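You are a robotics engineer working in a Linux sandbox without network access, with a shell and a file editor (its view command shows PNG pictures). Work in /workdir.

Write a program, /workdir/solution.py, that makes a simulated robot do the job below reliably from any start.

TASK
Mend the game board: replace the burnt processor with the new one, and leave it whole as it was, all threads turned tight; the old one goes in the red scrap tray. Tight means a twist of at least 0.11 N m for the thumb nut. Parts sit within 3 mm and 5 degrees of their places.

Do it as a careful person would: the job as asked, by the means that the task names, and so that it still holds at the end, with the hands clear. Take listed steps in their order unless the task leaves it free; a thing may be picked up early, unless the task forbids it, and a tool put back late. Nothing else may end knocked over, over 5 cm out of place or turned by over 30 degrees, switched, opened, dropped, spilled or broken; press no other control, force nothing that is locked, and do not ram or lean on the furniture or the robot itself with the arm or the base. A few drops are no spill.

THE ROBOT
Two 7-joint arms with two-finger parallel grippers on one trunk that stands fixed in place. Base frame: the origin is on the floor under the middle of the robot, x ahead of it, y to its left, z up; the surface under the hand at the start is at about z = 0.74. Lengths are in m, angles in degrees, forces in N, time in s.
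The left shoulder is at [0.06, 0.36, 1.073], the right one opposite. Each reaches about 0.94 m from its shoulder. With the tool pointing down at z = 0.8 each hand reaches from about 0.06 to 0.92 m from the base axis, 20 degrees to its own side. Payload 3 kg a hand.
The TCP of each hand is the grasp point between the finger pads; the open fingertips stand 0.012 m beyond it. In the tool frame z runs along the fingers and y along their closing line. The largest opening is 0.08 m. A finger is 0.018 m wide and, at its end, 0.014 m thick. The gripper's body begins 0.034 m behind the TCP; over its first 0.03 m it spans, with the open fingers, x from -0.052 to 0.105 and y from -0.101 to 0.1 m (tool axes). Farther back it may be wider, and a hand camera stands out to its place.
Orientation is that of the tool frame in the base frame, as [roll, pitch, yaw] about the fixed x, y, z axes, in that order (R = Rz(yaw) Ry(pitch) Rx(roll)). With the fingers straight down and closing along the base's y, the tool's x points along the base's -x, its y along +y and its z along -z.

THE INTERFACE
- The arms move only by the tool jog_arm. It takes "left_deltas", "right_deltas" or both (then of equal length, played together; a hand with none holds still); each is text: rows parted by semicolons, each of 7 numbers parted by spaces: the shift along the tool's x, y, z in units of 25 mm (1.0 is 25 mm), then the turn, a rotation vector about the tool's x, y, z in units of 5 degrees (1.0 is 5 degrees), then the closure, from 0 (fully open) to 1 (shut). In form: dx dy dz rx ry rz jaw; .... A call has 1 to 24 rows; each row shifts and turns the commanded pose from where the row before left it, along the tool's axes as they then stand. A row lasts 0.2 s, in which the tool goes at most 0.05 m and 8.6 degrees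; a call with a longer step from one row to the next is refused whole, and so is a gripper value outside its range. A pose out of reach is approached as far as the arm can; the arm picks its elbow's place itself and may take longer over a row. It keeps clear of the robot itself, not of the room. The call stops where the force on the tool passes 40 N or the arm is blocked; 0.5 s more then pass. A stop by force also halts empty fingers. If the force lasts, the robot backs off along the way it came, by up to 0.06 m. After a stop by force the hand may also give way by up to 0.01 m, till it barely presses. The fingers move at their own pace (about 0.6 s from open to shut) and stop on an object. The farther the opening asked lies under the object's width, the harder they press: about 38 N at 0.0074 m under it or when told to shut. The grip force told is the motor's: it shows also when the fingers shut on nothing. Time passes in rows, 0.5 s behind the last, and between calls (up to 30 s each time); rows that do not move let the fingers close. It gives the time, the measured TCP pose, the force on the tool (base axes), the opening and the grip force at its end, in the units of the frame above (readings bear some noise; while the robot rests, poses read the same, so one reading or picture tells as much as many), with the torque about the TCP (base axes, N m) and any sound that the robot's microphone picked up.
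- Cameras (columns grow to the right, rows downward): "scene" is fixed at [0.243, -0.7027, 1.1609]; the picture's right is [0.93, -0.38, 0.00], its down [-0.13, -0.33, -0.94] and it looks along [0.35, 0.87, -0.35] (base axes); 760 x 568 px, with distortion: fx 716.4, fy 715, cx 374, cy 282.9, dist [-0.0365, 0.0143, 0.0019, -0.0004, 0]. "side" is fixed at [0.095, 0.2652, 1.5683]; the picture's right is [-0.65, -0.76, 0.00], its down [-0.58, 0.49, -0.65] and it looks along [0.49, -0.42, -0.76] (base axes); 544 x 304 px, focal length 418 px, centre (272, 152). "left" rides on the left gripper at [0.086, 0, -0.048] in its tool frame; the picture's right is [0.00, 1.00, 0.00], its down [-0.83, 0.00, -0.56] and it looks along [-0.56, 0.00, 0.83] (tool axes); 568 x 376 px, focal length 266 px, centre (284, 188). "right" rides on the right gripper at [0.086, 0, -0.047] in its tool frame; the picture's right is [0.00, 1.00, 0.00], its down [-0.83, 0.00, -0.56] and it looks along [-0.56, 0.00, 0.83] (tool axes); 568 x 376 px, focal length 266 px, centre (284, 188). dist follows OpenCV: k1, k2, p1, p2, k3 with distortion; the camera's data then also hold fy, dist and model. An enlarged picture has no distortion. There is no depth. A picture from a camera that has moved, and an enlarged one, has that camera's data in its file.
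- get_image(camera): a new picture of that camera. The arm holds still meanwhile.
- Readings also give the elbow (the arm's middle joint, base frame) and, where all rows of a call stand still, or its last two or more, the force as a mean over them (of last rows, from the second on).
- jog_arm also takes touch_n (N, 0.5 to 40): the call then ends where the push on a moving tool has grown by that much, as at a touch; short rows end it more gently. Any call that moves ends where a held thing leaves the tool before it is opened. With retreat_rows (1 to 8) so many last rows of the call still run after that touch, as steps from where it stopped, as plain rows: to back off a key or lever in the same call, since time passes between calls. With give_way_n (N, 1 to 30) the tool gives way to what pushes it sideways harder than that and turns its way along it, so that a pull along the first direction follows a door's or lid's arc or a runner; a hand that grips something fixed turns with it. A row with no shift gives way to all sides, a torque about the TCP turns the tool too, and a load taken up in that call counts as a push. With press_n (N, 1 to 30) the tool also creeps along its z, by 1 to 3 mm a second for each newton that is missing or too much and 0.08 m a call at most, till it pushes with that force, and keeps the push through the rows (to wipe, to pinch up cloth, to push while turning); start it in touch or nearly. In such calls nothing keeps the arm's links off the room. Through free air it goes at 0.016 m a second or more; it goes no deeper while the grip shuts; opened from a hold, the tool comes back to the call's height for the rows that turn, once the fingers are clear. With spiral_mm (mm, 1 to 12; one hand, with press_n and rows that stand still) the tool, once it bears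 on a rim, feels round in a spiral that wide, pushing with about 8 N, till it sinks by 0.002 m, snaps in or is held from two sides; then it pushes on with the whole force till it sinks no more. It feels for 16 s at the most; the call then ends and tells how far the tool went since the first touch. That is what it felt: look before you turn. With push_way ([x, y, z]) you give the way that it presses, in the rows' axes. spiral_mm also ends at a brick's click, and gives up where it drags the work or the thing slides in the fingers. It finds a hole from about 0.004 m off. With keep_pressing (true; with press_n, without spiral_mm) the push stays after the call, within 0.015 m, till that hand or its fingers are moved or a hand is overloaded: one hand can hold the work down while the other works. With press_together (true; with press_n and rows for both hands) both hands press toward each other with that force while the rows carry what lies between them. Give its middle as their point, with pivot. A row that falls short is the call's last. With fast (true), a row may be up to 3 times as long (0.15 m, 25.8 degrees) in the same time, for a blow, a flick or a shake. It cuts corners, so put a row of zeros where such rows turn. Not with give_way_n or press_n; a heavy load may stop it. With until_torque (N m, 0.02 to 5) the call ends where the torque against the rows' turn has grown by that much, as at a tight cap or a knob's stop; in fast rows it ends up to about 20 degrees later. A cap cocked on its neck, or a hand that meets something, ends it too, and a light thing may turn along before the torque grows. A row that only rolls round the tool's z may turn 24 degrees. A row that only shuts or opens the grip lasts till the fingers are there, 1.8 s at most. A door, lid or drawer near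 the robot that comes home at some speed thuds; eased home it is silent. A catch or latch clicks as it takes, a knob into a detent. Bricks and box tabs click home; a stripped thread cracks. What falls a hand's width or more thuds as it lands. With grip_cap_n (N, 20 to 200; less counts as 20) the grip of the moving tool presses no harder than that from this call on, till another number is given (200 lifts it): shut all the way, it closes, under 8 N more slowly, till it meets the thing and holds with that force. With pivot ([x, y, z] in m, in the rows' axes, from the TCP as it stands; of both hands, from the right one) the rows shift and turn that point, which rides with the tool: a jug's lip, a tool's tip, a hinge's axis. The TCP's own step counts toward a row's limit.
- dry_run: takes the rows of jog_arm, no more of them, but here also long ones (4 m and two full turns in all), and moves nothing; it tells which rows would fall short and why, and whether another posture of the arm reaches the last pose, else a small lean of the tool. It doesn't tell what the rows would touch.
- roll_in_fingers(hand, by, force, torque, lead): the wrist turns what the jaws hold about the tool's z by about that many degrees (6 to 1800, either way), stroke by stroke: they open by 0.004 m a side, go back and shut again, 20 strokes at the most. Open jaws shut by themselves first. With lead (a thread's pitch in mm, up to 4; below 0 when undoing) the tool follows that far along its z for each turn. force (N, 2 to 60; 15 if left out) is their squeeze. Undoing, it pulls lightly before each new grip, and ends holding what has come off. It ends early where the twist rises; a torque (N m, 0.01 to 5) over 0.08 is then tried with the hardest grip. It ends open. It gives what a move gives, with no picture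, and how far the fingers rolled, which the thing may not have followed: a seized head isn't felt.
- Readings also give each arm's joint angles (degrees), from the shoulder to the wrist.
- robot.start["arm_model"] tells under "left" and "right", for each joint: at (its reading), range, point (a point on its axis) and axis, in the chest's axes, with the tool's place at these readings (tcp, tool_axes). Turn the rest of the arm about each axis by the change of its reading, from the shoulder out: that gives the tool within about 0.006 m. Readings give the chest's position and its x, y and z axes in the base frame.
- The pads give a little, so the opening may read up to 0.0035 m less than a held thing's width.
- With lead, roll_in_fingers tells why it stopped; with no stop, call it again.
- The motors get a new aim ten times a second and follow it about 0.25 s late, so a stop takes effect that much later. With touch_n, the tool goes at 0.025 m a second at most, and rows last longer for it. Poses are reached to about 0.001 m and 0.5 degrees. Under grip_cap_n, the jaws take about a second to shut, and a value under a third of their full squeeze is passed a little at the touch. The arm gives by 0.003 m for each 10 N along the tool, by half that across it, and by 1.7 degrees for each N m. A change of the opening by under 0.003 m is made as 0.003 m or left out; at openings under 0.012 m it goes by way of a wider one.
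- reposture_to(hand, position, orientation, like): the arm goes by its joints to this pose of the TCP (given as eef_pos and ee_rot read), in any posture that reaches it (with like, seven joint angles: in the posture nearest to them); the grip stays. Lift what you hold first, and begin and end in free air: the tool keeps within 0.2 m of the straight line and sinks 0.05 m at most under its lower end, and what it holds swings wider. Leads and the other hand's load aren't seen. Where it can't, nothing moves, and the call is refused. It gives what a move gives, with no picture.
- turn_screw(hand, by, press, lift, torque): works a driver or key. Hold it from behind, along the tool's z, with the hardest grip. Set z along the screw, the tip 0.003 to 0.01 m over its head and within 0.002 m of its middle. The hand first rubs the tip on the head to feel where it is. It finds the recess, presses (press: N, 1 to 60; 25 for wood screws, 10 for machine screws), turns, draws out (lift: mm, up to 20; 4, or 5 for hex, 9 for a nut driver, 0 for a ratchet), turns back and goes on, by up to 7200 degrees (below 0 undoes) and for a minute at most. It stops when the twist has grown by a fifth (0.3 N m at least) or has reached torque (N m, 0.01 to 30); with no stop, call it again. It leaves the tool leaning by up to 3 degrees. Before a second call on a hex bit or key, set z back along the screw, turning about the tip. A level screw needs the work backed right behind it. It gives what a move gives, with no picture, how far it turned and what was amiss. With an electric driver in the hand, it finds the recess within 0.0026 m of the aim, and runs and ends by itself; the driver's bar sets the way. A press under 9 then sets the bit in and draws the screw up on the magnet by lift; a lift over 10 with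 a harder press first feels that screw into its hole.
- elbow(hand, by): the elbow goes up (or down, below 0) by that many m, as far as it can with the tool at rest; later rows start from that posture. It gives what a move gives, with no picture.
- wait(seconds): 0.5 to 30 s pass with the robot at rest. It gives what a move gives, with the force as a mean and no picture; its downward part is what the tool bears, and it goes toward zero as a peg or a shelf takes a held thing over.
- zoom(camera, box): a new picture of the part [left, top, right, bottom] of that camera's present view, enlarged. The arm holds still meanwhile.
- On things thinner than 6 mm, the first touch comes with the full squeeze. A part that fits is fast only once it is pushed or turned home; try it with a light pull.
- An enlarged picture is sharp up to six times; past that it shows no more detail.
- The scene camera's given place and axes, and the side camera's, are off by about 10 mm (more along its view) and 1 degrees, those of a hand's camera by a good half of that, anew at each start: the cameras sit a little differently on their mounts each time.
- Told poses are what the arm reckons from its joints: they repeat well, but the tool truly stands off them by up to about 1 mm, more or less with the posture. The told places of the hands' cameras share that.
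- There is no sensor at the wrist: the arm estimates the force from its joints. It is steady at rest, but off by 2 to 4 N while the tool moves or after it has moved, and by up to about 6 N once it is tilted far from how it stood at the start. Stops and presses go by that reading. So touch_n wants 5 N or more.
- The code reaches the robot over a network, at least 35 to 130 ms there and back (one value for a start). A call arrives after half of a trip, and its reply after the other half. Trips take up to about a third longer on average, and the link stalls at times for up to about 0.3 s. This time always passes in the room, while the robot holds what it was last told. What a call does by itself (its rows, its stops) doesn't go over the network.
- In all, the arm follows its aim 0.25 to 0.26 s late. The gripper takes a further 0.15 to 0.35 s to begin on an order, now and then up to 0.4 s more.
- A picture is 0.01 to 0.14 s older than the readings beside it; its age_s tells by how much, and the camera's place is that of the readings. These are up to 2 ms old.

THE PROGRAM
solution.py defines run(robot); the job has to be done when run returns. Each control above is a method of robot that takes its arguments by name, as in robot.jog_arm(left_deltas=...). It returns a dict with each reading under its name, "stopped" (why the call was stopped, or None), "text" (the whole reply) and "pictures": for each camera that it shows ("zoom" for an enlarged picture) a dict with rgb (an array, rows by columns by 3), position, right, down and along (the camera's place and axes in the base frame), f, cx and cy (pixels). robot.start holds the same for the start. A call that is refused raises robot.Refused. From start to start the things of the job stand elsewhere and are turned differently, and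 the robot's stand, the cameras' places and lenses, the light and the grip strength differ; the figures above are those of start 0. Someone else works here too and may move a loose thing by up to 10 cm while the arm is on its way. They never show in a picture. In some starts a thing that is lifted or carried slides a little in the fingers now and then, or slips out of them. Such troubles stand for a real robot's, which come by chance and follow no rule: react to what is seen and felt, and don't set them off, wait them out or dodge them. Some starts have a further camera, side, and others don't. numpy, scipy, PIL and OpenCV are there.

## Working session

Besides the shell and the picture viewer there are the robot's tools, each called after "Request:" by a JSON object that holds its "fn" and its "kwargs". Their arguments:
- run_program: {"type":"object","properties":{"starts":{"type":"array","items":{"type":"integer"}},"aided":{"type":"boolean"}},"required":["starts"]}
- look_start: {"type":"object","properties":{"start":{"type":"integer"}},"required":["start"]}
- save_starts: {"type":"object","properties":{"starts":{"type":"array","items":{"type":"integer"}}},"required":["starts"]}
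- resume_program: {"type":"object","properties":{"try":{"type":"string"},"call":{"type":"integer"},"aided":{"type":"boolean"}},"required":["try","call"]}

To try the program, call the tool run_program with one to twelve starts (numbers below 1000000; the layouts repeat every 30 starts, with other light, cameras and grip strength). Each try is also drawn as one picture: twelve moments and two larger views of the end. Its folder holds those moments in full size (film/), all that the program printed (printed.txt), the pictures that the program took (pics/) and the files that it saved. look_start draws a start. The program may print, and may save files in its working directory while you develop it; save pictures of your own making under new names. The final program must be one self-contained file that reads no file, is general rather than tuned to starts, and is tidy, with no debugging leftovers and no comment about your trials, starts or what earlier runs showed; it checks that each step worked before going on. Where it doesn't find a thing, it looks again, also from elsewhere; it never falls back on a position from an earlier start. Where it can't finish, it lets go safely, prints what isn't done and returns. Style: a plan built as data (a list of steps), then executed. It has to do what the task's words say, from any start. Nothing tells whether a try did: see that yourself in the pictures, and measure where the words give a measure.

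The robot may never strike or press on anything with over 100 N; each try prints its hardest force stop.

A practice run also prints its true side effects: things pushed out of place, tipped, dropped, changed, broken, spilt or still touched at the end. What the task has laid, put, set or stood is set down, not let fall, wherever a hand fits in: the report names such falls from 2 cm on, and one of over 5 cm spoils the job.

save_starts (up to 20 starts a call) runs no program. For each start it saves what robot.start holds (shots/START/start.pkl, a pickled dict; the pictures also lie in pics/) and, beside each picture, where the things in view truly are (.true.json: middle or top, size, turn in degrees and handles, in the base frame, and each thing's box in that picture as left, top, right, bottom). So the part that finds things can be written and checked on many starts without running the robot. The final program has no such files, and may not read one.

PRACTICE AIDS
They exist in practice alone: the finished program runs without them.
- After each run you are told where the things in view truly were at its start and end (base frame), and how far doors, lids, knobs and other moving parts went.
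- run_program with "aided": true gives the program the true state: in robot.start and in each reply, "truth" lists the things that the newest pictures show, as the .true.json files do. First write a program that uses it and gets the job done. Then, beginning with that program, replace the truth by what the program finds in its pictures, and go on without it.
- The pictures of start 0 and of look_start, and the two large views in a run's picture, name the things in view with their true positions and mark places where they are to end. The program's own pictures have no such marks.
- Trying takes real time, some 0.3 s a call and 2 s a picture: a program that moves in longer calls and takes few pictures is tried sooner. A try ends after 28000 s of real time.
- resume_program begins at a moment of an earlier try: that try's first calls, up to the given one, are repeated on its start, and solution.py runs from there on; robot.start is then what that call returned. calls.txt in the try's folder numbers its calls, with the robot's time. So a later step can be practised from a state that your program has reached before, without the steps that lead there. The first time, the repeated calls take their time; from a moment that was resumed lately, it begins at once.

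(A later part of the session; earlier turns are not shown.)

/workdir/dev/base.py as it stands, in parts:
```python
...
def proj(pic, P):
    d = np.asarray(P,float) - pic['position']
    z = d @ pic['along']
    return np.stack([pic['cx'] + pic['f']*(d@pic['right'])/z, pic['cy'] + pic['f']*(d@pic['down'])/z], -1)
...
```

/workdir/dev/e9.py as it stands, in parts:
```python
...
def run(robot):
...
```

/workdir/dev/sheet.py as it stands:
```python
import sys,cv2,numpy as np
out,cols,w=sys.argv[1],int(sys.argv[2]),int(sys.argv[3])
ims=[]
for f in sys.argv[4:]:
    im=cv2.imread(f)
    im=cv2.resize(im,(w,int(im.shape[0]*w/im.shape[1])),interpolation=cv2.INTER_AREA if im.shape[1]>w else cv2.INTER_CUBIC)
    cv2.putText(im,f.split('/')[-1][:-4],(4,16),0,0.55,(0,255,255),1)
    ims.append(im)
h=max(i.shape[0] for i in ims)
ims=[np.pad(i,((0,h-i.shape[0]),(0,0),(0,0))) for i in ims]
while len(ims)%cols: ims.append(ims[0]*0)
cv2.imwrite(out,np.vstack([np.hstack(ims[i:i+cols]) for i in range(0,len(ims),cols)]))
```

View /tmp/v/a.png

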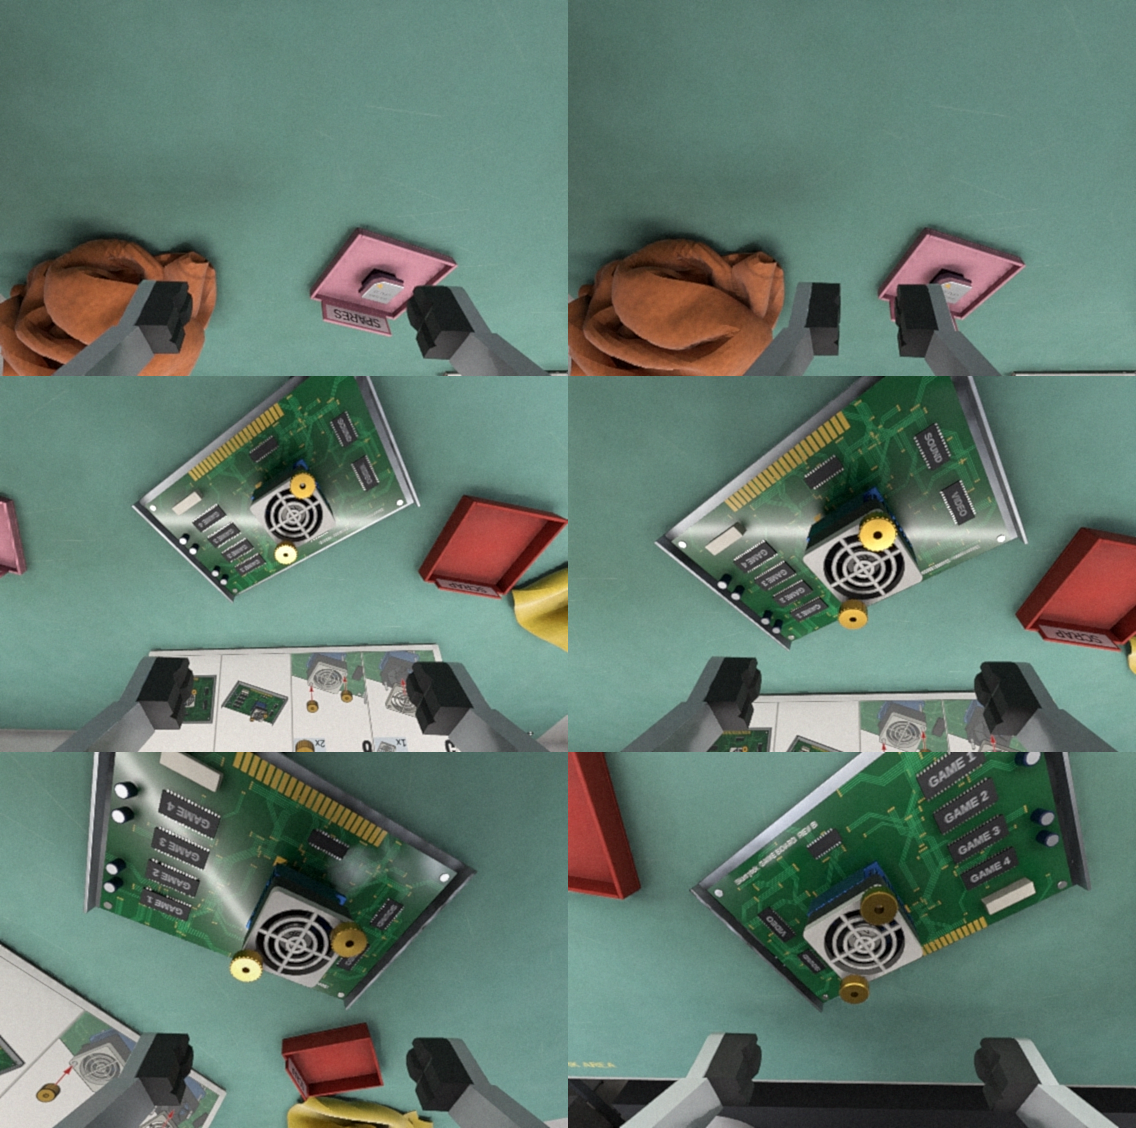

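```bash
cd /workdir; ls runs/008_start0/*.png runs/009_start0/*.png | xargs -n1 basename | tr '\n' ' '; cd runs/008_start0; python3 ../../dev/sheet.py /tmp/v/a.png 3 520 guard_az.png fan_az.png sink_az.png guard_dz.png fan_dz.png sink_dz.png guard_c.png fan_c.png sink_c.png
```

```text
cpu_a.png cpu_az.png cpu_b.png cpu_bz.png cpu_c.png cpu_cz.png cpu_s.png cpu_t.png fan_a.png fan_az.png fan_b.png fan_c.png fan_d.png fan_dz.png film.png guard_a.png guard_az.png guard_b.png guard_c.png guard_d.png guard_dz.png held1.png held1z.png held2.png held2z.png nut1.png nut1z.png nut2.png nut2z.png sink_a.png sink_az.png sink_b.png sink_c.png sink_d.png sink_dz.png cpu_a.png cpu_az.png cpu_b.png cpu_bz.png cpu_c.png cpu_cz.png fan_e.png fan_f.png film.png guard_e.png guard_f.png new_a.png new_az.png new_b.png new_bz.png new_c.png new_cz.png new_d.png new_dz.png new_e.png new_ez.png new_f.png new_fz.png nut_e.png nut_ez.png nut_f.png nut_fz.png scrap_a.png scrap_az.png scrap_b.png scrap_bz.png sink_e.png sink_f.png 
```

View /tmp/v/a.png

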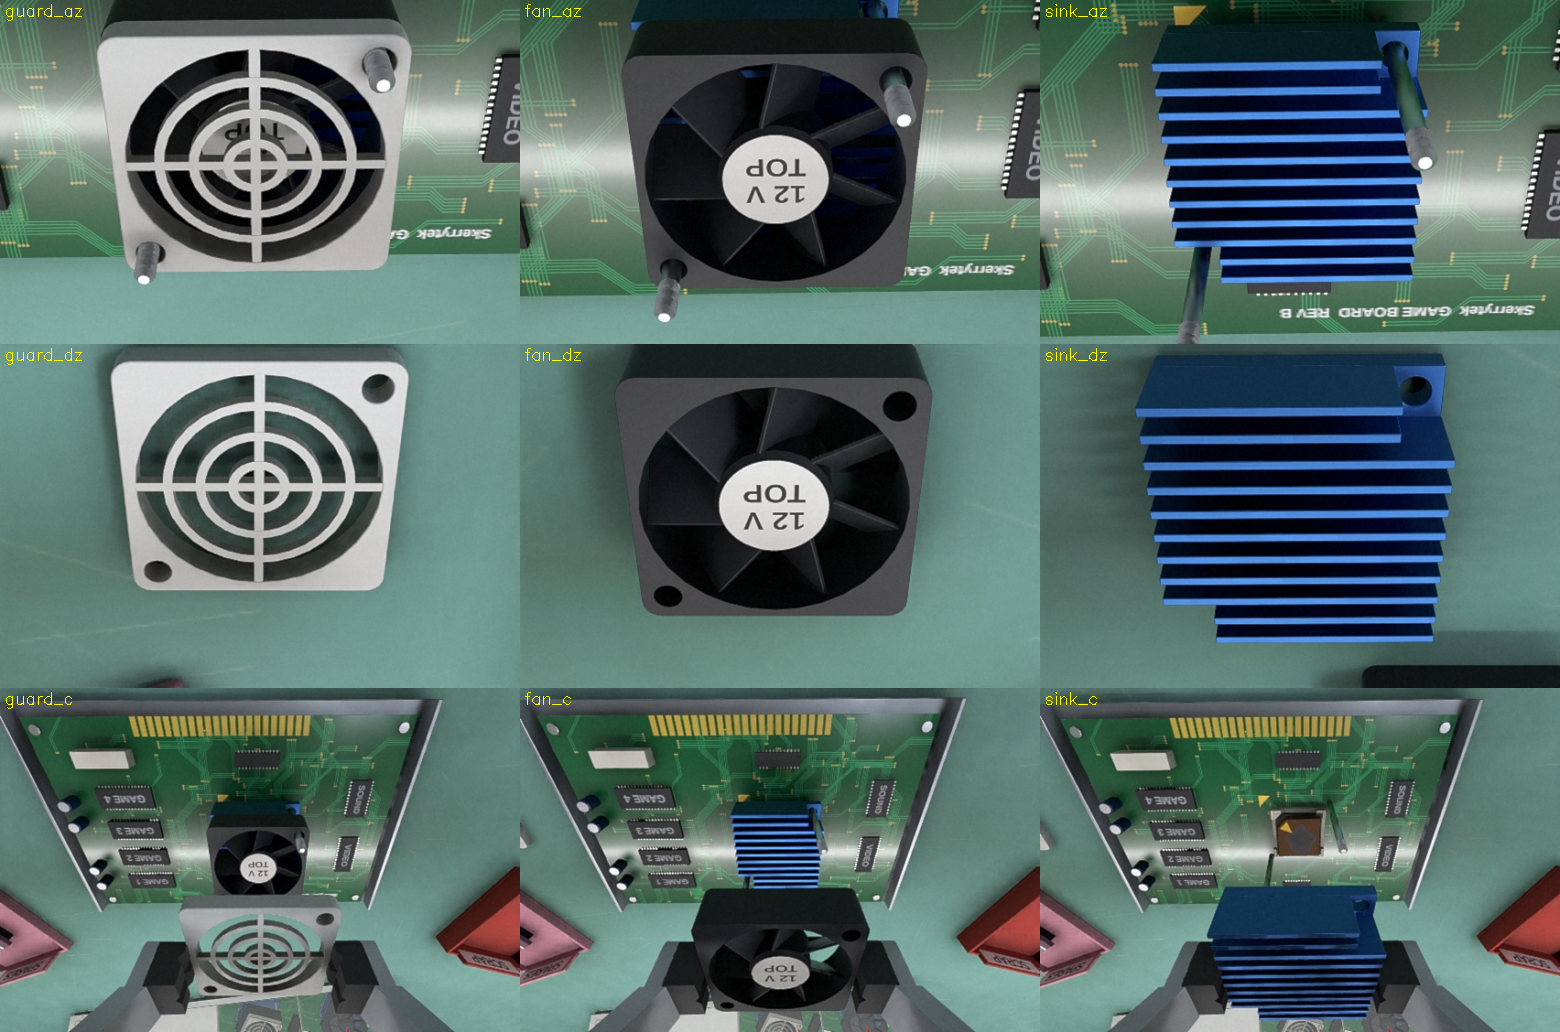

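```bash
cd /workdir/runs; python3 ../dev/sheet.py /tmp/v/a.png 3 520 008_start0/cpu_az.png 009_start0/cpu_cz.png 009_start0/new_az.png 009_start0/new_cz.png 009_start0/new_dz.png 009_start0/new_fz.png 008_start0/held1z.png 008_start0/nut1z.png 009_start0/nut_ez.png 009_start0/scrap_az.png 009_start0/scrap_bz.png 009_start0/nut_fz.png
```

```text
(no output)
```

View /tmp/v/a.png

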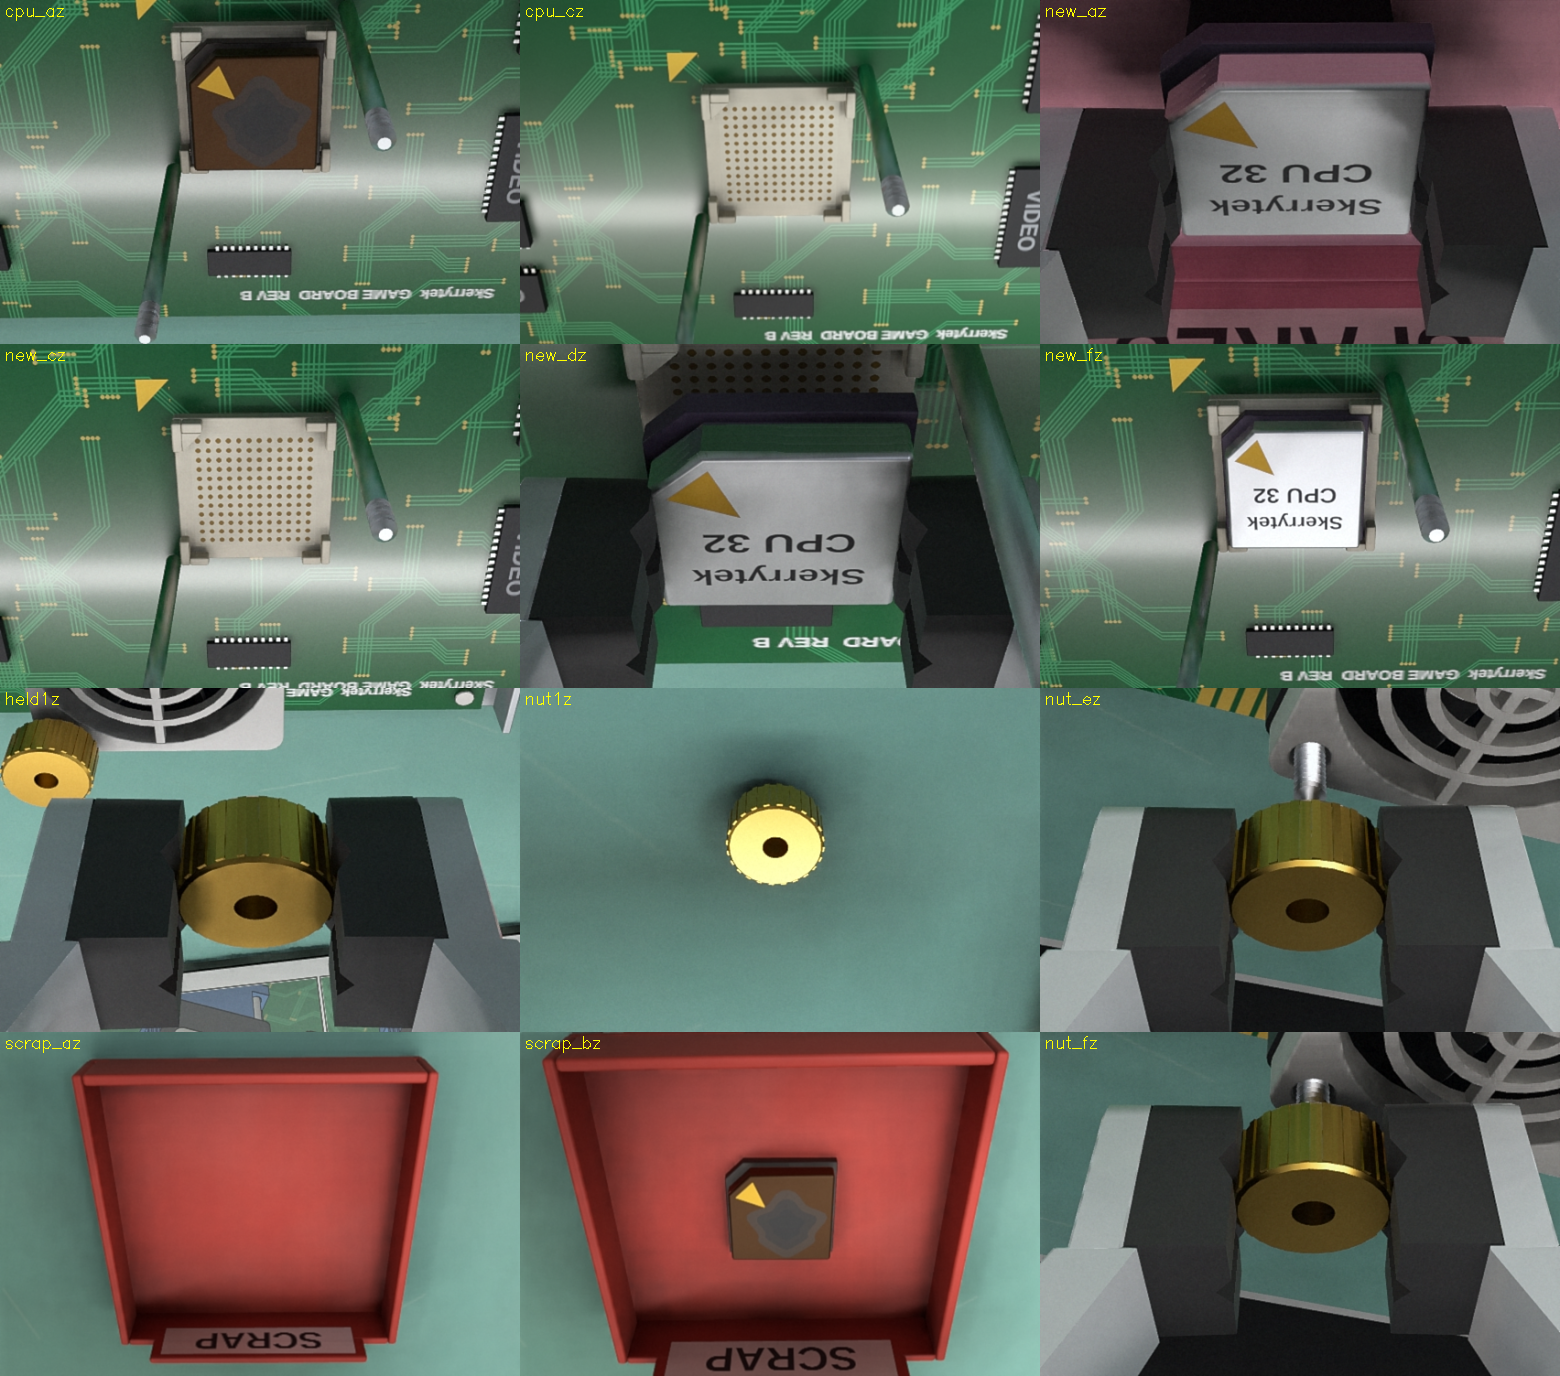

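```bash
cd /workdir; cat > dev/geo.py <<'E'
import math, pickle, numpy as np, cv2
from scipy.spatial.transform import Rotation as Rot
def load(p): return pickle.load(open(p,'rb'))
def proj(pic,P):
    d=np.asarray(P,float)-pic['position']; z=d@pic['along']
    return np.stack([pic['cx']+pic['f']*(d@pic['right'])/z, pic['cy']+pic['f']*(d@pic['down'])/z],-1)
def back(pic,u,v,z):
    d=pic['along']+pic['right']*(u-pic['cx'])/pic['f']+pic['down']*(v-pic['cy'])/pic['f']
    return pic['position']+d*(z-pic['position'][2])/d[2]
def ortho(pic,c,z,psi,hx,hy,res):
    # picture: right = part +y, down = part +x
    xs=np.arange(-hx,hx+res/2,res); ys=np.arange(-hy,hy+res/2,res)
    X,Y=np.meshgrid(xs,ys,indexing='ij'); a=math.radians(psi)
    P=np.stack([c[0]+X*math.cos(a)-Y*math.sin(a),c[1]+X*math.sin(a)+Y*math.cos(a),np.full_like(X,z)],-1)
    uv=(proj(pic,P)-0.5).astype(np.float32)
    return cv2.remap(pic['rgb'],uv[...,0],uv[...,1],cv2.INTER_CUBIC)
def grid(im,hx,hy,res,step,lab=1):
    im=np.ascontiguousarray(im[:,:,::-1]).copy()
    for k in range(-int(hx/step),int(hx/step)+1):
        r=int(round((k*step+hx)/res)); cv2.line(im,(0,r),(6,r),(0,255,255),1)
        if k%lab==0: cv2.putText(im,'%d'%round(k*step*1000),(8,r+4),0,0.33,(0,255,255),1)
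        for j in range(-int(hy/step),int(hy/step)+1):
            im[min(r,im.shape[0]-1),min(int(round((j*step+hy)/res)),im.shape[1]-1)]=(0,0,255)
    for k in range(-int(hy/step),int(hy/step)+1):
        r=int(round((k*step+hy)/res)); cv2.line(im,(r,0),(r,6),(0,255,255),1)
        if k%lab==0: cv2.putText(im,'%d'%round(k*step*1000),(r-8,18),0,0.33,(0,255,255),1)
    return im
E
python3 - <<'E'
import sys; sys.path.insert(0,'dev')
from geo import *
out=[]
for n,z,uv in (('guard_dz',.746,(259,143)),('fan_dz',.755,(254,161)),('sink_dz',.760,(255,180))):
    p=load(f'runs/008_start0/{n}.pkl'); k=568/520
    c=back(p,uv[0]*k,uv[1]*k,z); print(n,c,p['position'],p['f'])
    out.append(grid(ortho(p,c,z,0,.03,.03,.00012),.03,.03,.00012,.005))
cv2.imwrite('/tmp/v/a.png',np.hstack(out))
E
```

```text
guard_dz [ 0.47524588 -0.21060561  0.746     ] [ 0.3953 -0.2108  0.8675] 834.8
fan_dz [ 0.47347449 -0.32139884  0.755     ] [ 0.395  -0.3198  0.8677] 834.8
sink_dz [ 0.39441386 -0.36128226  0.76      ] [ 0.3148 -0.3598  0.8687] 834.8
```

View /tmp/v/a.png

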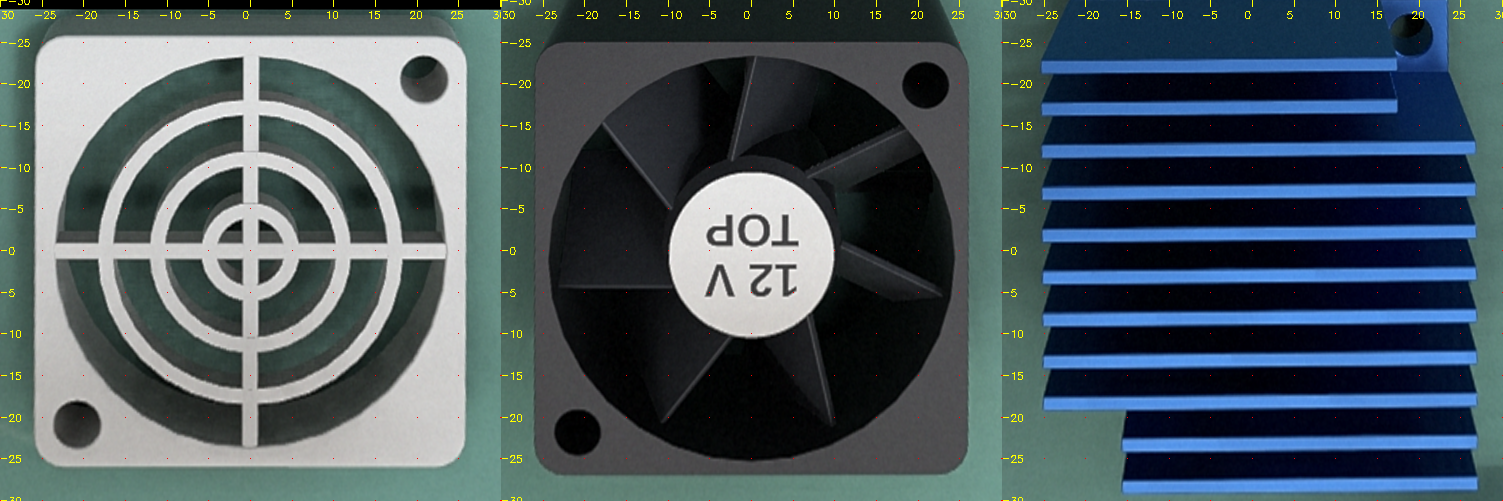

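```bash
cd /workdir; mkdir -p src; cat > src/00_head.py <<'E'
"""Replace the burnt processor of the game board and put the cooler back on.

The hand cameras find every part by fitting a model of its edges.  PLAN, near
the end of the file, lists the steps of the job; run() carries them out.
"""
import math
from dataclasses import dataclass, field

import cv2
import numpy as np
from scipy import fft
from scipy.spatial.transform import Rotation

MM = 0.001
TABLE_Z = 0.74


class Trouble(Exception):
    """A step did not work out."""


# --------------------------------------------------------------------------
# Poses: 4 x 4 matrices, in metres
# --------------------------------------------------------------------------

def pose_at(x=0.0, y=0.0, z=0.0, yaw=0.0):
    c, s = math.cos(math.radians(yaw)), math.sin(math.radians(yaw))
    return np.array([[c, -s, 0, x], [s, c, 0, y], [0, 0, 1, z], [0, 0, 0, 1.0]])


def pose_of(shift, turn):
    """The pose made of a shift and a rotation vector."""
    pose = np.eye(4)
    pose[:3, :3] = Rotation.from_rotvec(turn).as_matrix()
    pose[:3, 3] = shift
    return pose


def twist_of(pose):
    """Shift and rotation vector of a pose, as six numbers."""
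    return np.r_[pose[:3, 3], Rotation.from_matrix(pose[:3, :3]).as_rotvec()]


def between(first, second):
    """The second pose in the frame of the first."""
    return np.linalg.inv(first) @ second


def apply(pose, points):
    return np.asarray(points, float) @ pose[:3, :3].T + pose[:3, 3]


def raised(pose, height):
    return pose_at(z=height) @ pose


def yaw_of(pose):
    return math.degrees(math.atan2(-pose[0, 1], pose[1, 1]))


def tilt_of(pose):
    return math.degrees(math.acos(min(1.0, max(-1.0, pose[2, 2]))))


def wrapped(angle, period=360.0):
    return (angle + period / 2) % period - period / 2


def apart(first, second):
    """Level distance between two poses."""
    return math.hypot(*(first[:2, 3] - second[:2, 3]))

E
cat > src/20_vision.py <<'E'

# --------------------------------------------------------------------------
# Vision
# --------------------------------------------------------------------------

def slack(xy, z, tilt, yaw):
    """How far a fit may move a part (mm and degrees, one sigma)."""
    return np.r_[np.array([xy, xy, z]) * MM, np.radians([tilt, tilt, yaw])]


LEVEL = slack(20, 0.01, 0.01, 20)
MOUNT_SLACK = slack(6, 6, 0.7, 0.7)


class View:
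    """A picture, with its camera's pose corrected for how the camera is mounted."""

    def __init__(self, picture, mount):
        self.rgb = np.asarray(picture["rgb"], np.float32)
        self.smooth = cv2.GaussianBlur(self.rgb, (0, 0), 0.8)
        self.f = float(picture["f"])
        self.centre = np.array([picture["cx"], picture["cy"]]) - 0.5
        axes = np.column_stack([picture[k] for k in ("right", "down", "along")])
        self.told = pose_of(picture["position"], Rotation.from_matrix(axes).as_rotvec())
        self.mount = mount

    @property
    def pose(self):
        return self.told @ self.mount

    def project(self, points):
        """Pixels and depths of points in the base frame."""
        local = apply(np.linalg.inv(self.pose), points)
        depth = np.maximum(local[..., 2], 1e-3)
        return self.centre + self.f * local[..., :2] / depth[..., None], depth

    def shows(self, pixels, margin=1):
        rows, columns = self.rgb.shape[:2]
        return ((pixels >= margin) & (pixels <= (columns - 1 - margin, rows - 1 - margin))).all(-1)

    def colours(self, pixels):
        pixels = np.clip(pixels, -9, 9999).astype(np.float32)
        return cv2.remap(self.smooth, pixels[..., 0], pixels[..., 1], cv2.INTER_LINEAR,
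                         borderMode=cv2.BORDER_REPLICATE)

    def from_above(self, centre, half, z, cell):
        """The level plane at z as a map (rows along x, columns along y), and what is seen of it."""
        count = 2 * math.ceil(half / cell) + 1
        steps = ((np.arange(2 * count) + 0.5) / 2 - count / 2) * cell
        x, y = np.meshgrid(centre[0] + steps, centre[1] + steps, indexing="ij")
        pixels, _ = self.project(np.dstack([x, y, np.full_like(x, z)]))
        colours = cv2.resize(self.colours(pixels), (count, count), interpolation=cv2.INTER_AREA)
        return colours, self.shows(pixels)[::2, ::2]

    def match(self, shape, pose, span):
        """Look across each edge of the shape, span metres each way, for that edge in the picture."""
        points = apply(pose, shape.points)
        across = shape.normals @ pose[:3, :3].T
        pixels, depth = self.project(points)
        tangent = self.project(points + MM * np.cross(pose[:3, 2], across))[0] - pixels
        normal = tangent[:, ::-1] * (1, -1) / (np.linalg.norm(tangent, axis=1, keepdims=True) + 1e-9)
        scale = ((self.project(points + MM * across)[0] - pixels) * normal).sum(1) / MM
        normal *= np.sign(scale)[:, None]
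        reach = np.clip(span * np.abs(scale), 1.5, 30)
        stride = 0.5 if reach.max() < 8 else 1.0
        count = math.ceil(reach.max() / stride) + 2
        offsets = np.arange(-count, count + 1) * stride
        strip = self.colours(pixels[:, None] + offsets[:, None] * normal[:, None])
        fall = (strip[:, :-2] - strip[:, 2:]) / (2 * stride)
        strength = np.where(shape.signed[:, None], (fall * shape.tones[:, None]).sum(2),
                            np.linalg.norm(fall, axis=2))
        before, here, after = strength[:, :-2], strength[:, 1:-1], strength[:, 2:]
        ratio = offsets[2:-2] / reach[:, None]
        peaks = (here >= before) & (here > after) & (here > 2.5) & (np.abs(ratio) <= 1)
        merit = peaks * np.sqrt(np.maximum(here, 0)) * (1.01 - 0.7 * ratio ** 2)
        best = np.arange(len(points)), merit.argmax(1)
        bend = np.minimum(before[best] - 2 * here[best] + after[best], -1e-6)
        miss = offsets[2:-2][best[1]] + stride * 0.5 * (before[best] - after[best]) / bend
        seen = self.shows(pixels, 2)
        found = seen & (merit[best] > 0)
        camera = self.pose
        slope = np.c_[normal, -((pixels - self.centre) * normal).sum(1) / self.f] * (self.f / depth)[:, None]
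        local = apply(np.linalg.inv(camera), points)
        push = slope @ camera[:3, :3].T @ pose[:3, :3]
        motion = np.c_[push, np.cross(shape.points, push), -slope, -np.cross(local, slope)]
        pitch = np.maximum(np.abs(scale), 1e-3)
        return Match(seen, found, np.where(found, miss, 0.0), reach, pitch, motion)


@dataclass
class Match:
    """Per edge point: how the picture's edge lies against the model's."""
    seen: np.ndarray
    found: np.ndarray
    miss: np.ndarray      # pixels
    reach: np.ndarray     # pixels
    pitch: np.ndarray     # pixels per metre across the edge
    motion: np.ndarray    # pixels per motion of the part (6) and of the camera (6)


def fit(shape, pose, views, free=LEVEL, spans=(3, 2, 1.2, 0.7, 0.5), calibrate=False):
    """Move the shape onto its edges.  Returns its pose and the share of edges that agree.

    With calibrate, the mount of the views' camera is fitted too.
    """
    start = pose
    stiffness = 1 / np.r_[free, MOUNT_SLACK if calibrate else np.full(6, 1e-7)] ** 2
    for span in spans:
        matches = [view.match(shape, pose, span * MM) for view in views]
        motion = np.vstack([m.motion[m.found] for m in matches])
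        miss = np.concatenate([m.miss[m.found] for m in matches])
        limit = np.concatenate([m.reach[m.found] for m in matches])
        drift = np.r_[twist_of(between(start, pose)), twist_of(views[0].mount) * calibrate]
        step = np.zeros(12)
        for tighten in (1.0, 0.7, 0.5, 0.4):
            weight = 1 / (1 + ((miss - motion @ step) / (tighten * limit)) ** 2) ** 2 / limit ** 2
            step = np.linalg.solve(motion.T @ (weight[:, None] * motion) + np.diag(stiffness),
                                   motion.T @ (weight * miss) - stiffness * drift)
        pose = pose @ pose_of(step[:3], step[3:6])
        if calibrate:
            for view in views:
                view.mount = view.mount @ pose_of(step[6:9], step[9:])
    return pose, agreement(shape, pose, views)


def agreement(shape, pose, views):
    """Share of the shape's edges that the pictures show where the pose puts them."""
    good = seen = 0
    for view in views:
        m = view.match(shape, pose, 1.0 * MM)
        good += (m.found & (np.abs(m.miss) < np.maximum(0.6, 0.3 * MM * m.pitch))).sum()
        seen += max(m.seen.sum(), 0.6 * len(m.seen))
    return good / seen


def search(shape, view, centre, radius, foot, count=4):
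    """The likeliest poses of a level shape whose foot is at that height, within radius of centre."""
    cell = shape.cell
    colours, seen = view.from_above(centre, radius + shape.radius + 4 * cell, foot + shape.face, cell)
    colours = cv2.GaussianBlur(colours, (0, 0), 0.8)
    down_x = -cv2.Sobel(colours, cv2.CV_32F, 0, 1, ksize=3) / 8
    down_y = -cv2.Sobel(colours, cv2.CV_32F, 1, 0, ksize=3) / 8
    size = np.sqrt((down_x ** 2 + down_y ** 2).sum(2, keepdims=True) + 16)
    seen = cv2.erode(seen.astype(np.float32), np.ones((3, 3), np.uint8))[..., None]
    down_x, down_y = down_x * seen / size, down_y * seen / size
    layers = np.dstack([down_x, down_y, (down_x ** 2 - down_y ** 2).sum(2), 2 * (down_x * down_y).sum(2)])
    layers = cv2.GaussianBlur(layers, (0, 0), 0.7)
    side = len(layers)
    padded = (fft.next_fast_len(side, real=True),) * 2
    spectra = fft.rfft2(np.moveaxis(layers, 2, 0), padded)
    on_face = np.abs(shape.points[:, 2] - shape.face) < 4 * cell
    tones, plain = shape.tones[on_face], ~shape.signed[on_face]
    best = np.full((side, side), -1.0, np.float32)
    best_yaw = np.zeros((side, side))
    turns = max(1, round(math.radians(shape.period) * shape.radius / (2.5 * cell)))
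    for yaw in np.arange(turns) * shape.period / turns:
        turn = pose_at(yaw=yaw)
        row, column = np.round(apply(turn, shape.points[on_face])[:, :2] / cell).astype(int).T
        nx, ny, _ = apply(turn, shape.normals[on_face]).T
        wanted = np.c_[tones * nx[:, None], tones * ny[:, None], plain * (nx ** 2 - ny ** 2), plain * 2 * nx * ny]
        stencil = np.zeros((8, *padded), np.float32)
        np.add.at(stencil, (slice(None), row, column), wanted.T / len(wanted))
        score = fft.irfft2((spectra * fft.rfft2(stencil).conj()).sum(0), padded)[:side, :side]
        best_yaw[score > best] = yaw
        best = np.maximum(best, score)
    steps = (np.arange(side) - side // 2) * cell
    best[np.hypot(steps[:, None], steps) > radius] = -1
    poses = []
    while len(poses) < count and best.max() > 0.05:
        row, column = np.unravel_index(best.argmax(), best.shape)
        poses.append(pose_at(centre[0] + steps[row], centre[1] + steps[column], foot, best_yaw[row, column]))
        cv2.circle(best, (int(column), int(row)), 3, -1, -1)
    return poses

E
cat > dev/m0.py <<'E'
LIGHT = np.array([1, 1, 1]) / math.sqrt(3)
DARK = -LIGHT
GOLD = np.array([0.85, 0.4, -0.34])
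RED = np.array([0.7, -0.55, -0.45])
BLUE = np.array([0.2, 0.45, 0.87])
ANY = np.zeros(3)
def line(a, b, z, tone, gap=1.5):
    a, b = np.array(a, float), np.array(b, float)
    length = np.linalg.norm(b - a)
    count = max(1, round(length / gap))
    dx, dy = (b - a) / length
    return [(*(a + (b - a) * (i + 0.5) / count), z, dy, -dx, 0, *tone) for i in range(count)]
def outline(corners, z, tone, gap=1.5):
    return [p for a, b in zip(corners, corners[1:] + corners[:1]) for p in line(a, b, z, tone, gap)]
def box(x, y, dx, dy, z, tone, gap=1.5):
    return outline([(x - dx / 2, y - dy / 2), (x + dx / 2, y - dy / 2), (x + dx / 2, y + dy / 2), (x - dx / 2, y + dy / 2)], z, tone, gap)
def circle(x, y, r, z, tone, gap=1.5):
    count = 4 * max(3, round(math.pi * r / gap / 2))
    angles = (np.arange(count) + 0.5) * 2 * math.pi / count
    return [(x + r * c, y + r * s, z, c, s, 0, *tone) for c, s in zip(np.cos(angles), np.sin(angles))]
def rounded(half, z, tone):
    e=half-3.5
    return line((-e,-half),(e,-half),z,tone)+line((half,-e),(half,e),z,tone)+line((e,half),(-e,half),z,tone)+line((-half,e),(-half,-e),z,tone)
class Shape:
    def __init__(s, edges, face, cell, period):
        e=np.array(edges,float)
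        s.points,s.normals,s.tones=e[:,:3]*MM,e[:,3:6],e[:,6:]
        s.signed=s.tones.any(1); s.face=face*MM; s.cell=cell*MM; s.period=period
        s.radius=np.hypot(*s.points[:,:2].T).max()
STUDS=((-20,20),(20,-20))
def offbar(e): return [p for p in e if min(abs(p[0]),abs(p[1]))>1.6]
guard=rounded(25,6,LIGHT)+offbar(circle(0,0,22.5,6,DARK))
for ro,ri in ((17.55,15.75),(11.6,9.8),(5.65,3.85)): guard+=offbar(circle(0,0,ro,6,LIGHT)+circle(0,0,ri,6,DARK))
GUARD=Shape(guard,6,1,90)
E
cat > dev/lib.py <<'E'
import pickle,sys,time,glob,json
def load(p): return pickle.load(open(p,'rb'))
def use(*files):
    g=sys._getframe(1).f_globals
    for f in files: exec(compile(open('/workdir/'+f).read(),f,'exec'),g)
def overlay(view,shape,pose,k=2,span=1.0):
    import cv2,numpy as np
    im=cv2.resize(view.rgb[:,:,::-1].astype(np.uint8),None,fx=k,fy=k,interpolation=cv2.INTER_CUBIC)
    px,_=view.project(shape.points@pose[:3,:3].T+pose[:3,3]); m=view.match(shape,pose,span*.001)
    for p,f,mi,pi in zip(px,m.found,m.miss,m.pitch):
        c=(0,255,0) if f and abs(mi)<max(.6,.0003*pi) else (0,160,255) if f else (0,0,255)
        if abs(p).max()<3000: cv2.circle(im,(int(((p[0]+.5)*k-.5)*16),int(((p[1]+.5)*k-.5)*16)),14,c,-1,cv2.LINE_AA,4)
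    return im
def thing(tr,name): return [t for t in tr if t['name']==name]
E
cat > dev/t1.py <<'E'
from lib import *
use('src/00_head.py','src/20_vision.py','dev/m0.py')
np.set_printoptions(precision=2,suppress=True,linewidth=170)
out={}
for s in (0,2,4,7,11):
    D=load(f'/workdir/runs/011_start{s}/data.pkl')
    for side in ('left','right'):
        ds=[d for d in D if d['side']==side and d['tag']=='board']
        g=thing(ds[0]['truth'],'fan guard')[0]; P=pose_at(*g['centre'][:2],.8,g['yaw']+90)
        vs=[View(d['zoom'],np.eye(4)) for d in ds]
        # single fits
        ps=[]
        t=time.time()
        for v in vs:
            c=search(GUARD,v,P[:2,3],.03,.8,1)[0]; c=pose_at(*c[:3,3],yaw_of(P)+wrapped(yaw_of(c)-yaw_of(P),90))
            p,q=fit(GUARD,c,[v],slack(20,20,2,20)); ps.append(p)
        # initial mount from poses
        A=[];b=[]
        for v,p in zip(vs,ps):
            A.append(np.c_[np.eye(3)[:,:2],-v.told[:3,:3]]); b.append(p[:3,3]-[0,0,.8])
        x=np.linalg.lstsq(np.vstack(A),np.concatenate(b),rcond=None)[0]
        M=pose_of(x[2:],[0,0,0])
        for v in vs: v.mount=M
        p,q=fit(GUARD,pose_at(x[0],x[1],.8,yaw_of(P)),vs,LEVEL,(2,1.5,1.2,1,.7,.5,.5),True)
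        M=vs[0].mount; tw=twist_of(M)
        print(s,side,'mount',tw[:3]*1e3,np.degrees(tw[3:]),'pose err',(p-P)[:2,3]*1e3,round(yaw_of(p)-yaw_of(P),2),'q %.2f'%q,'%.1fs'%(time.time()-t))
        r=[]
        for v,d in zip(vs,ds):
            p1,q=fit(GUARD,p,[v],slack(20,20,.01,20),(1,.7,.5)); p2,q2=fit(GUARD,p,[View(d['pic'],M)],slack(20,20,.01,20),(1,.7,.5))
            r.append([*((p1-p)[:3,3]*1e3),yaw_of(p1)-yaw_of(p),q,*((p2-p1)[:3,3]*1e3),q2])
        if s in(0,2): print(np.array(r))
        out[s,side]=(M,p)
pickle.dump(out,open('/tmp/v/cal0.pkl','wb'))
E
cd dev; python3 t1.py
```

```text
0 left mount [ 0.27 -1.35 -3.23] [ 0.39 -0.09 -0.08] pose err [ 0.44 -0.59] 0.59 q 0.85 0.3s
[[ 0.08  0.03 -0.36  0.01  0.82  0.13 -0.04 -0.07  0.65]
 [ 0.15 -0.08 -0.18 -0.01  0.85  0.43  0.02 -0.66  0.68]
 [ 0.03 -0.   -0.08 -0.03  0.85 -0.04  0.07 -0.    0.76]
 [-0.01  0.03 -0.04  0.06  0.89  0.08  0.17  0.19  0.67]
 [ 0.17  0.03  0.15 -0.2   0.86 -0.08 -0.02 -0.13  0.74]
 [-0.1  -0.01  0.12  0.01  0.88 -0.49  0.   -0.63  0.64]
 [ 0.09 -0.11 -0.02  0.05  0.88  0.02 -0.02 -0.01  0.84]]
0 right mount [-0.47  3.88  8.32] [-0.13  0.28 -0.06] pose err [ 1.12 -0.66] 0.47 q 0.85 0.3s
[[ 0.14  0.09 -0.3  -0.08  0.85  0.11 -0.01 -0.55  0.75]
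 [ 0.1   0.05 -0.08  0.    0.85  0.25  0.02 -0.35  0.79]
 [-0.03 -0.22 -0.02  0.09  0.87  0.    0.16 -0.28  0.82]
 [ 0.12  0.06  0.01 -0.06  0.86 -0.04  0.09 -0.16  0.83]
 [ 0.08 -0.03  0.32 -0.21  0.88 -0.06  0.   -0.22  0.79]
 [ 0.13  0.02  0.27 -0.1   0.91 -0.1  -0.03 -0.11  0.76]
 [-0.05 -0.01 -0.    0.13  0.88 -0.    0.24 -0.27  0.86]]
2 left mount [ 3.77 -2.38 -1.22] [ 0.03 -0.51 -0.41] pose err [0.32 1.57] 0.05 q 0.87 0.2s
[[ 0.04  0.11 -0.21 -0.1   0.89 -0.19  0.03 -0.01  0.69]
 [-0.14  0.01  0.11 -0.08  0.9   0.22 -0.04 -0.35  0.77]
 [-0.02 -0.04  0.07  0.16  0.89  0.05 -0.15 -0.26  0.85]
 [-0.01  0.09  0.14  0.1   0.89 -0.01  0.01 -0.07  0.83]
 [ 0.19  0.03  0.02  0.15  0.86 -0.13  0.03 -0.17  0.78]
 [-0.1   0.05 -0.07  0.01  0.88  0.28 -0.06  0.65  0.69]
 [ 0.04 -0.06 -0.03 -0.03  0.9  -0.02 -0.14 -0.15  0.86]]
2 right mount [-5.12 -1.13  0.43] [-0.43 -0.73 -0.19] pose err [-0.19  1.28] -0.68 q 0.85 0.3s
[[ 0.1   0.06 -0.05  0.12  0.85 -0.14 -0.03  0.03  0.62]
 [-0.17 -0.13  0.21  0.01  0.88  0.16  0.02 -0.32  0.68]
 [-0.18 -0.02  0.11 -0.06  0.89  0.12  0.34 -0.52  0.69]
 [-0.    0.18 -0.22  0.09  0.9   0.01 -0.09  0.13  0.71]
 [-0.17 -0.04 -0.18 -0.16  0.85 -0.21 -0.06 -0.17  0.7 ]
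 [ 0.1   0.01 -0.06  0.1   0.83 -0.1  -0.09 -0.04  0.59]
 [-0.01  0.04 -0.06  0.22  0.87 -0.05  0.22 -0.24  0.78]]
4 left mount [-5.11 -1.9  -5.34] [-0.21  0.05 -0.1 ] pose err [-0.72 -0.3 ] 0.49 q 0.88 0.2s
4 right mount [-1.45  0.13 -9.94] [-0.42 -0.23 -0.28] pose err [-1.05 -0.34] 0.85 q 0.86 0.2s
7 left mount [-2.44 -1.17  8.88] [ 0.36 -0.61 -0.11] pose err [0.99 0.62] -0.56 q 0.87 0.2s
7 right mount [-2.77 -0.8   2.09] [0.42 0.24 0.19] pose err [0.59 1.  ] -0.54 q 0.88 0.2s
11 left mount [-4.06 -3.49  5.58] [ 0.35  0.2  -0.04] pose err [ 0.16 -1.04] 0.38 q 0.83 0.2s
11 right mount [-0.62 -5.48  4.76] [-0.28 -0.04  0.06] pose err [ 0.86 -2.17] -0.39 q 0.84 0.2s
```

```bash
cd /workdir/dev; cat > t2.py <<'E'
from lib import *
use('src/00_head.py','src/20_vision.py','dev/m0.py')
from geo import grid
cal=load('/tmp/v/cal0.pkl')
def ortho(v,P,z,hx,hy,res,c=(0,0)):
    xs=np.arange(-hx,hx+res/2,res)+c[0]; ys=np.arange(-hy,hy+res/2,res)+c[1]
    X,Y=np.meshgrid(xs,ys,indexing='ij')
    W=apply(P,np.dstack([X,Y,0*X])); W[...,2]=z
    px,_=v.project(W); px=px.astype(np.float32)
    im=cv2.remap(v.rgb,px[...,0],px[...,1],cv2.INTER_CUBIC); im[~v.shows(px)]=np.nan
    return im
if __name__=='__main__':
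  out=[]
  for ss,z in (((2,),.7515),((4,),.7545)):
    ims=[]
    for s in ss:
      D=load(f'/workdir/runs/011_start{s}/data.pkl')
      for d in D:
        if d['tag'] in('board',):
            M,P=cal[s,d['side']]
            for k in('pic',): ims.append(ortho(View(d[k],M),P,z,.09,.15,.00025))
    im=np.nan_to_num(np.nanmedian(ims,0)).clip(0,255).astype(np.uint8)
    out.append(grid(im,.09,.15,.00025,.01))
  cv2.imwrite('/tmp/v/a.png',np.vstack(out))
E
python3 t2.py 2>/dev/null
```

```text
(no output)
```

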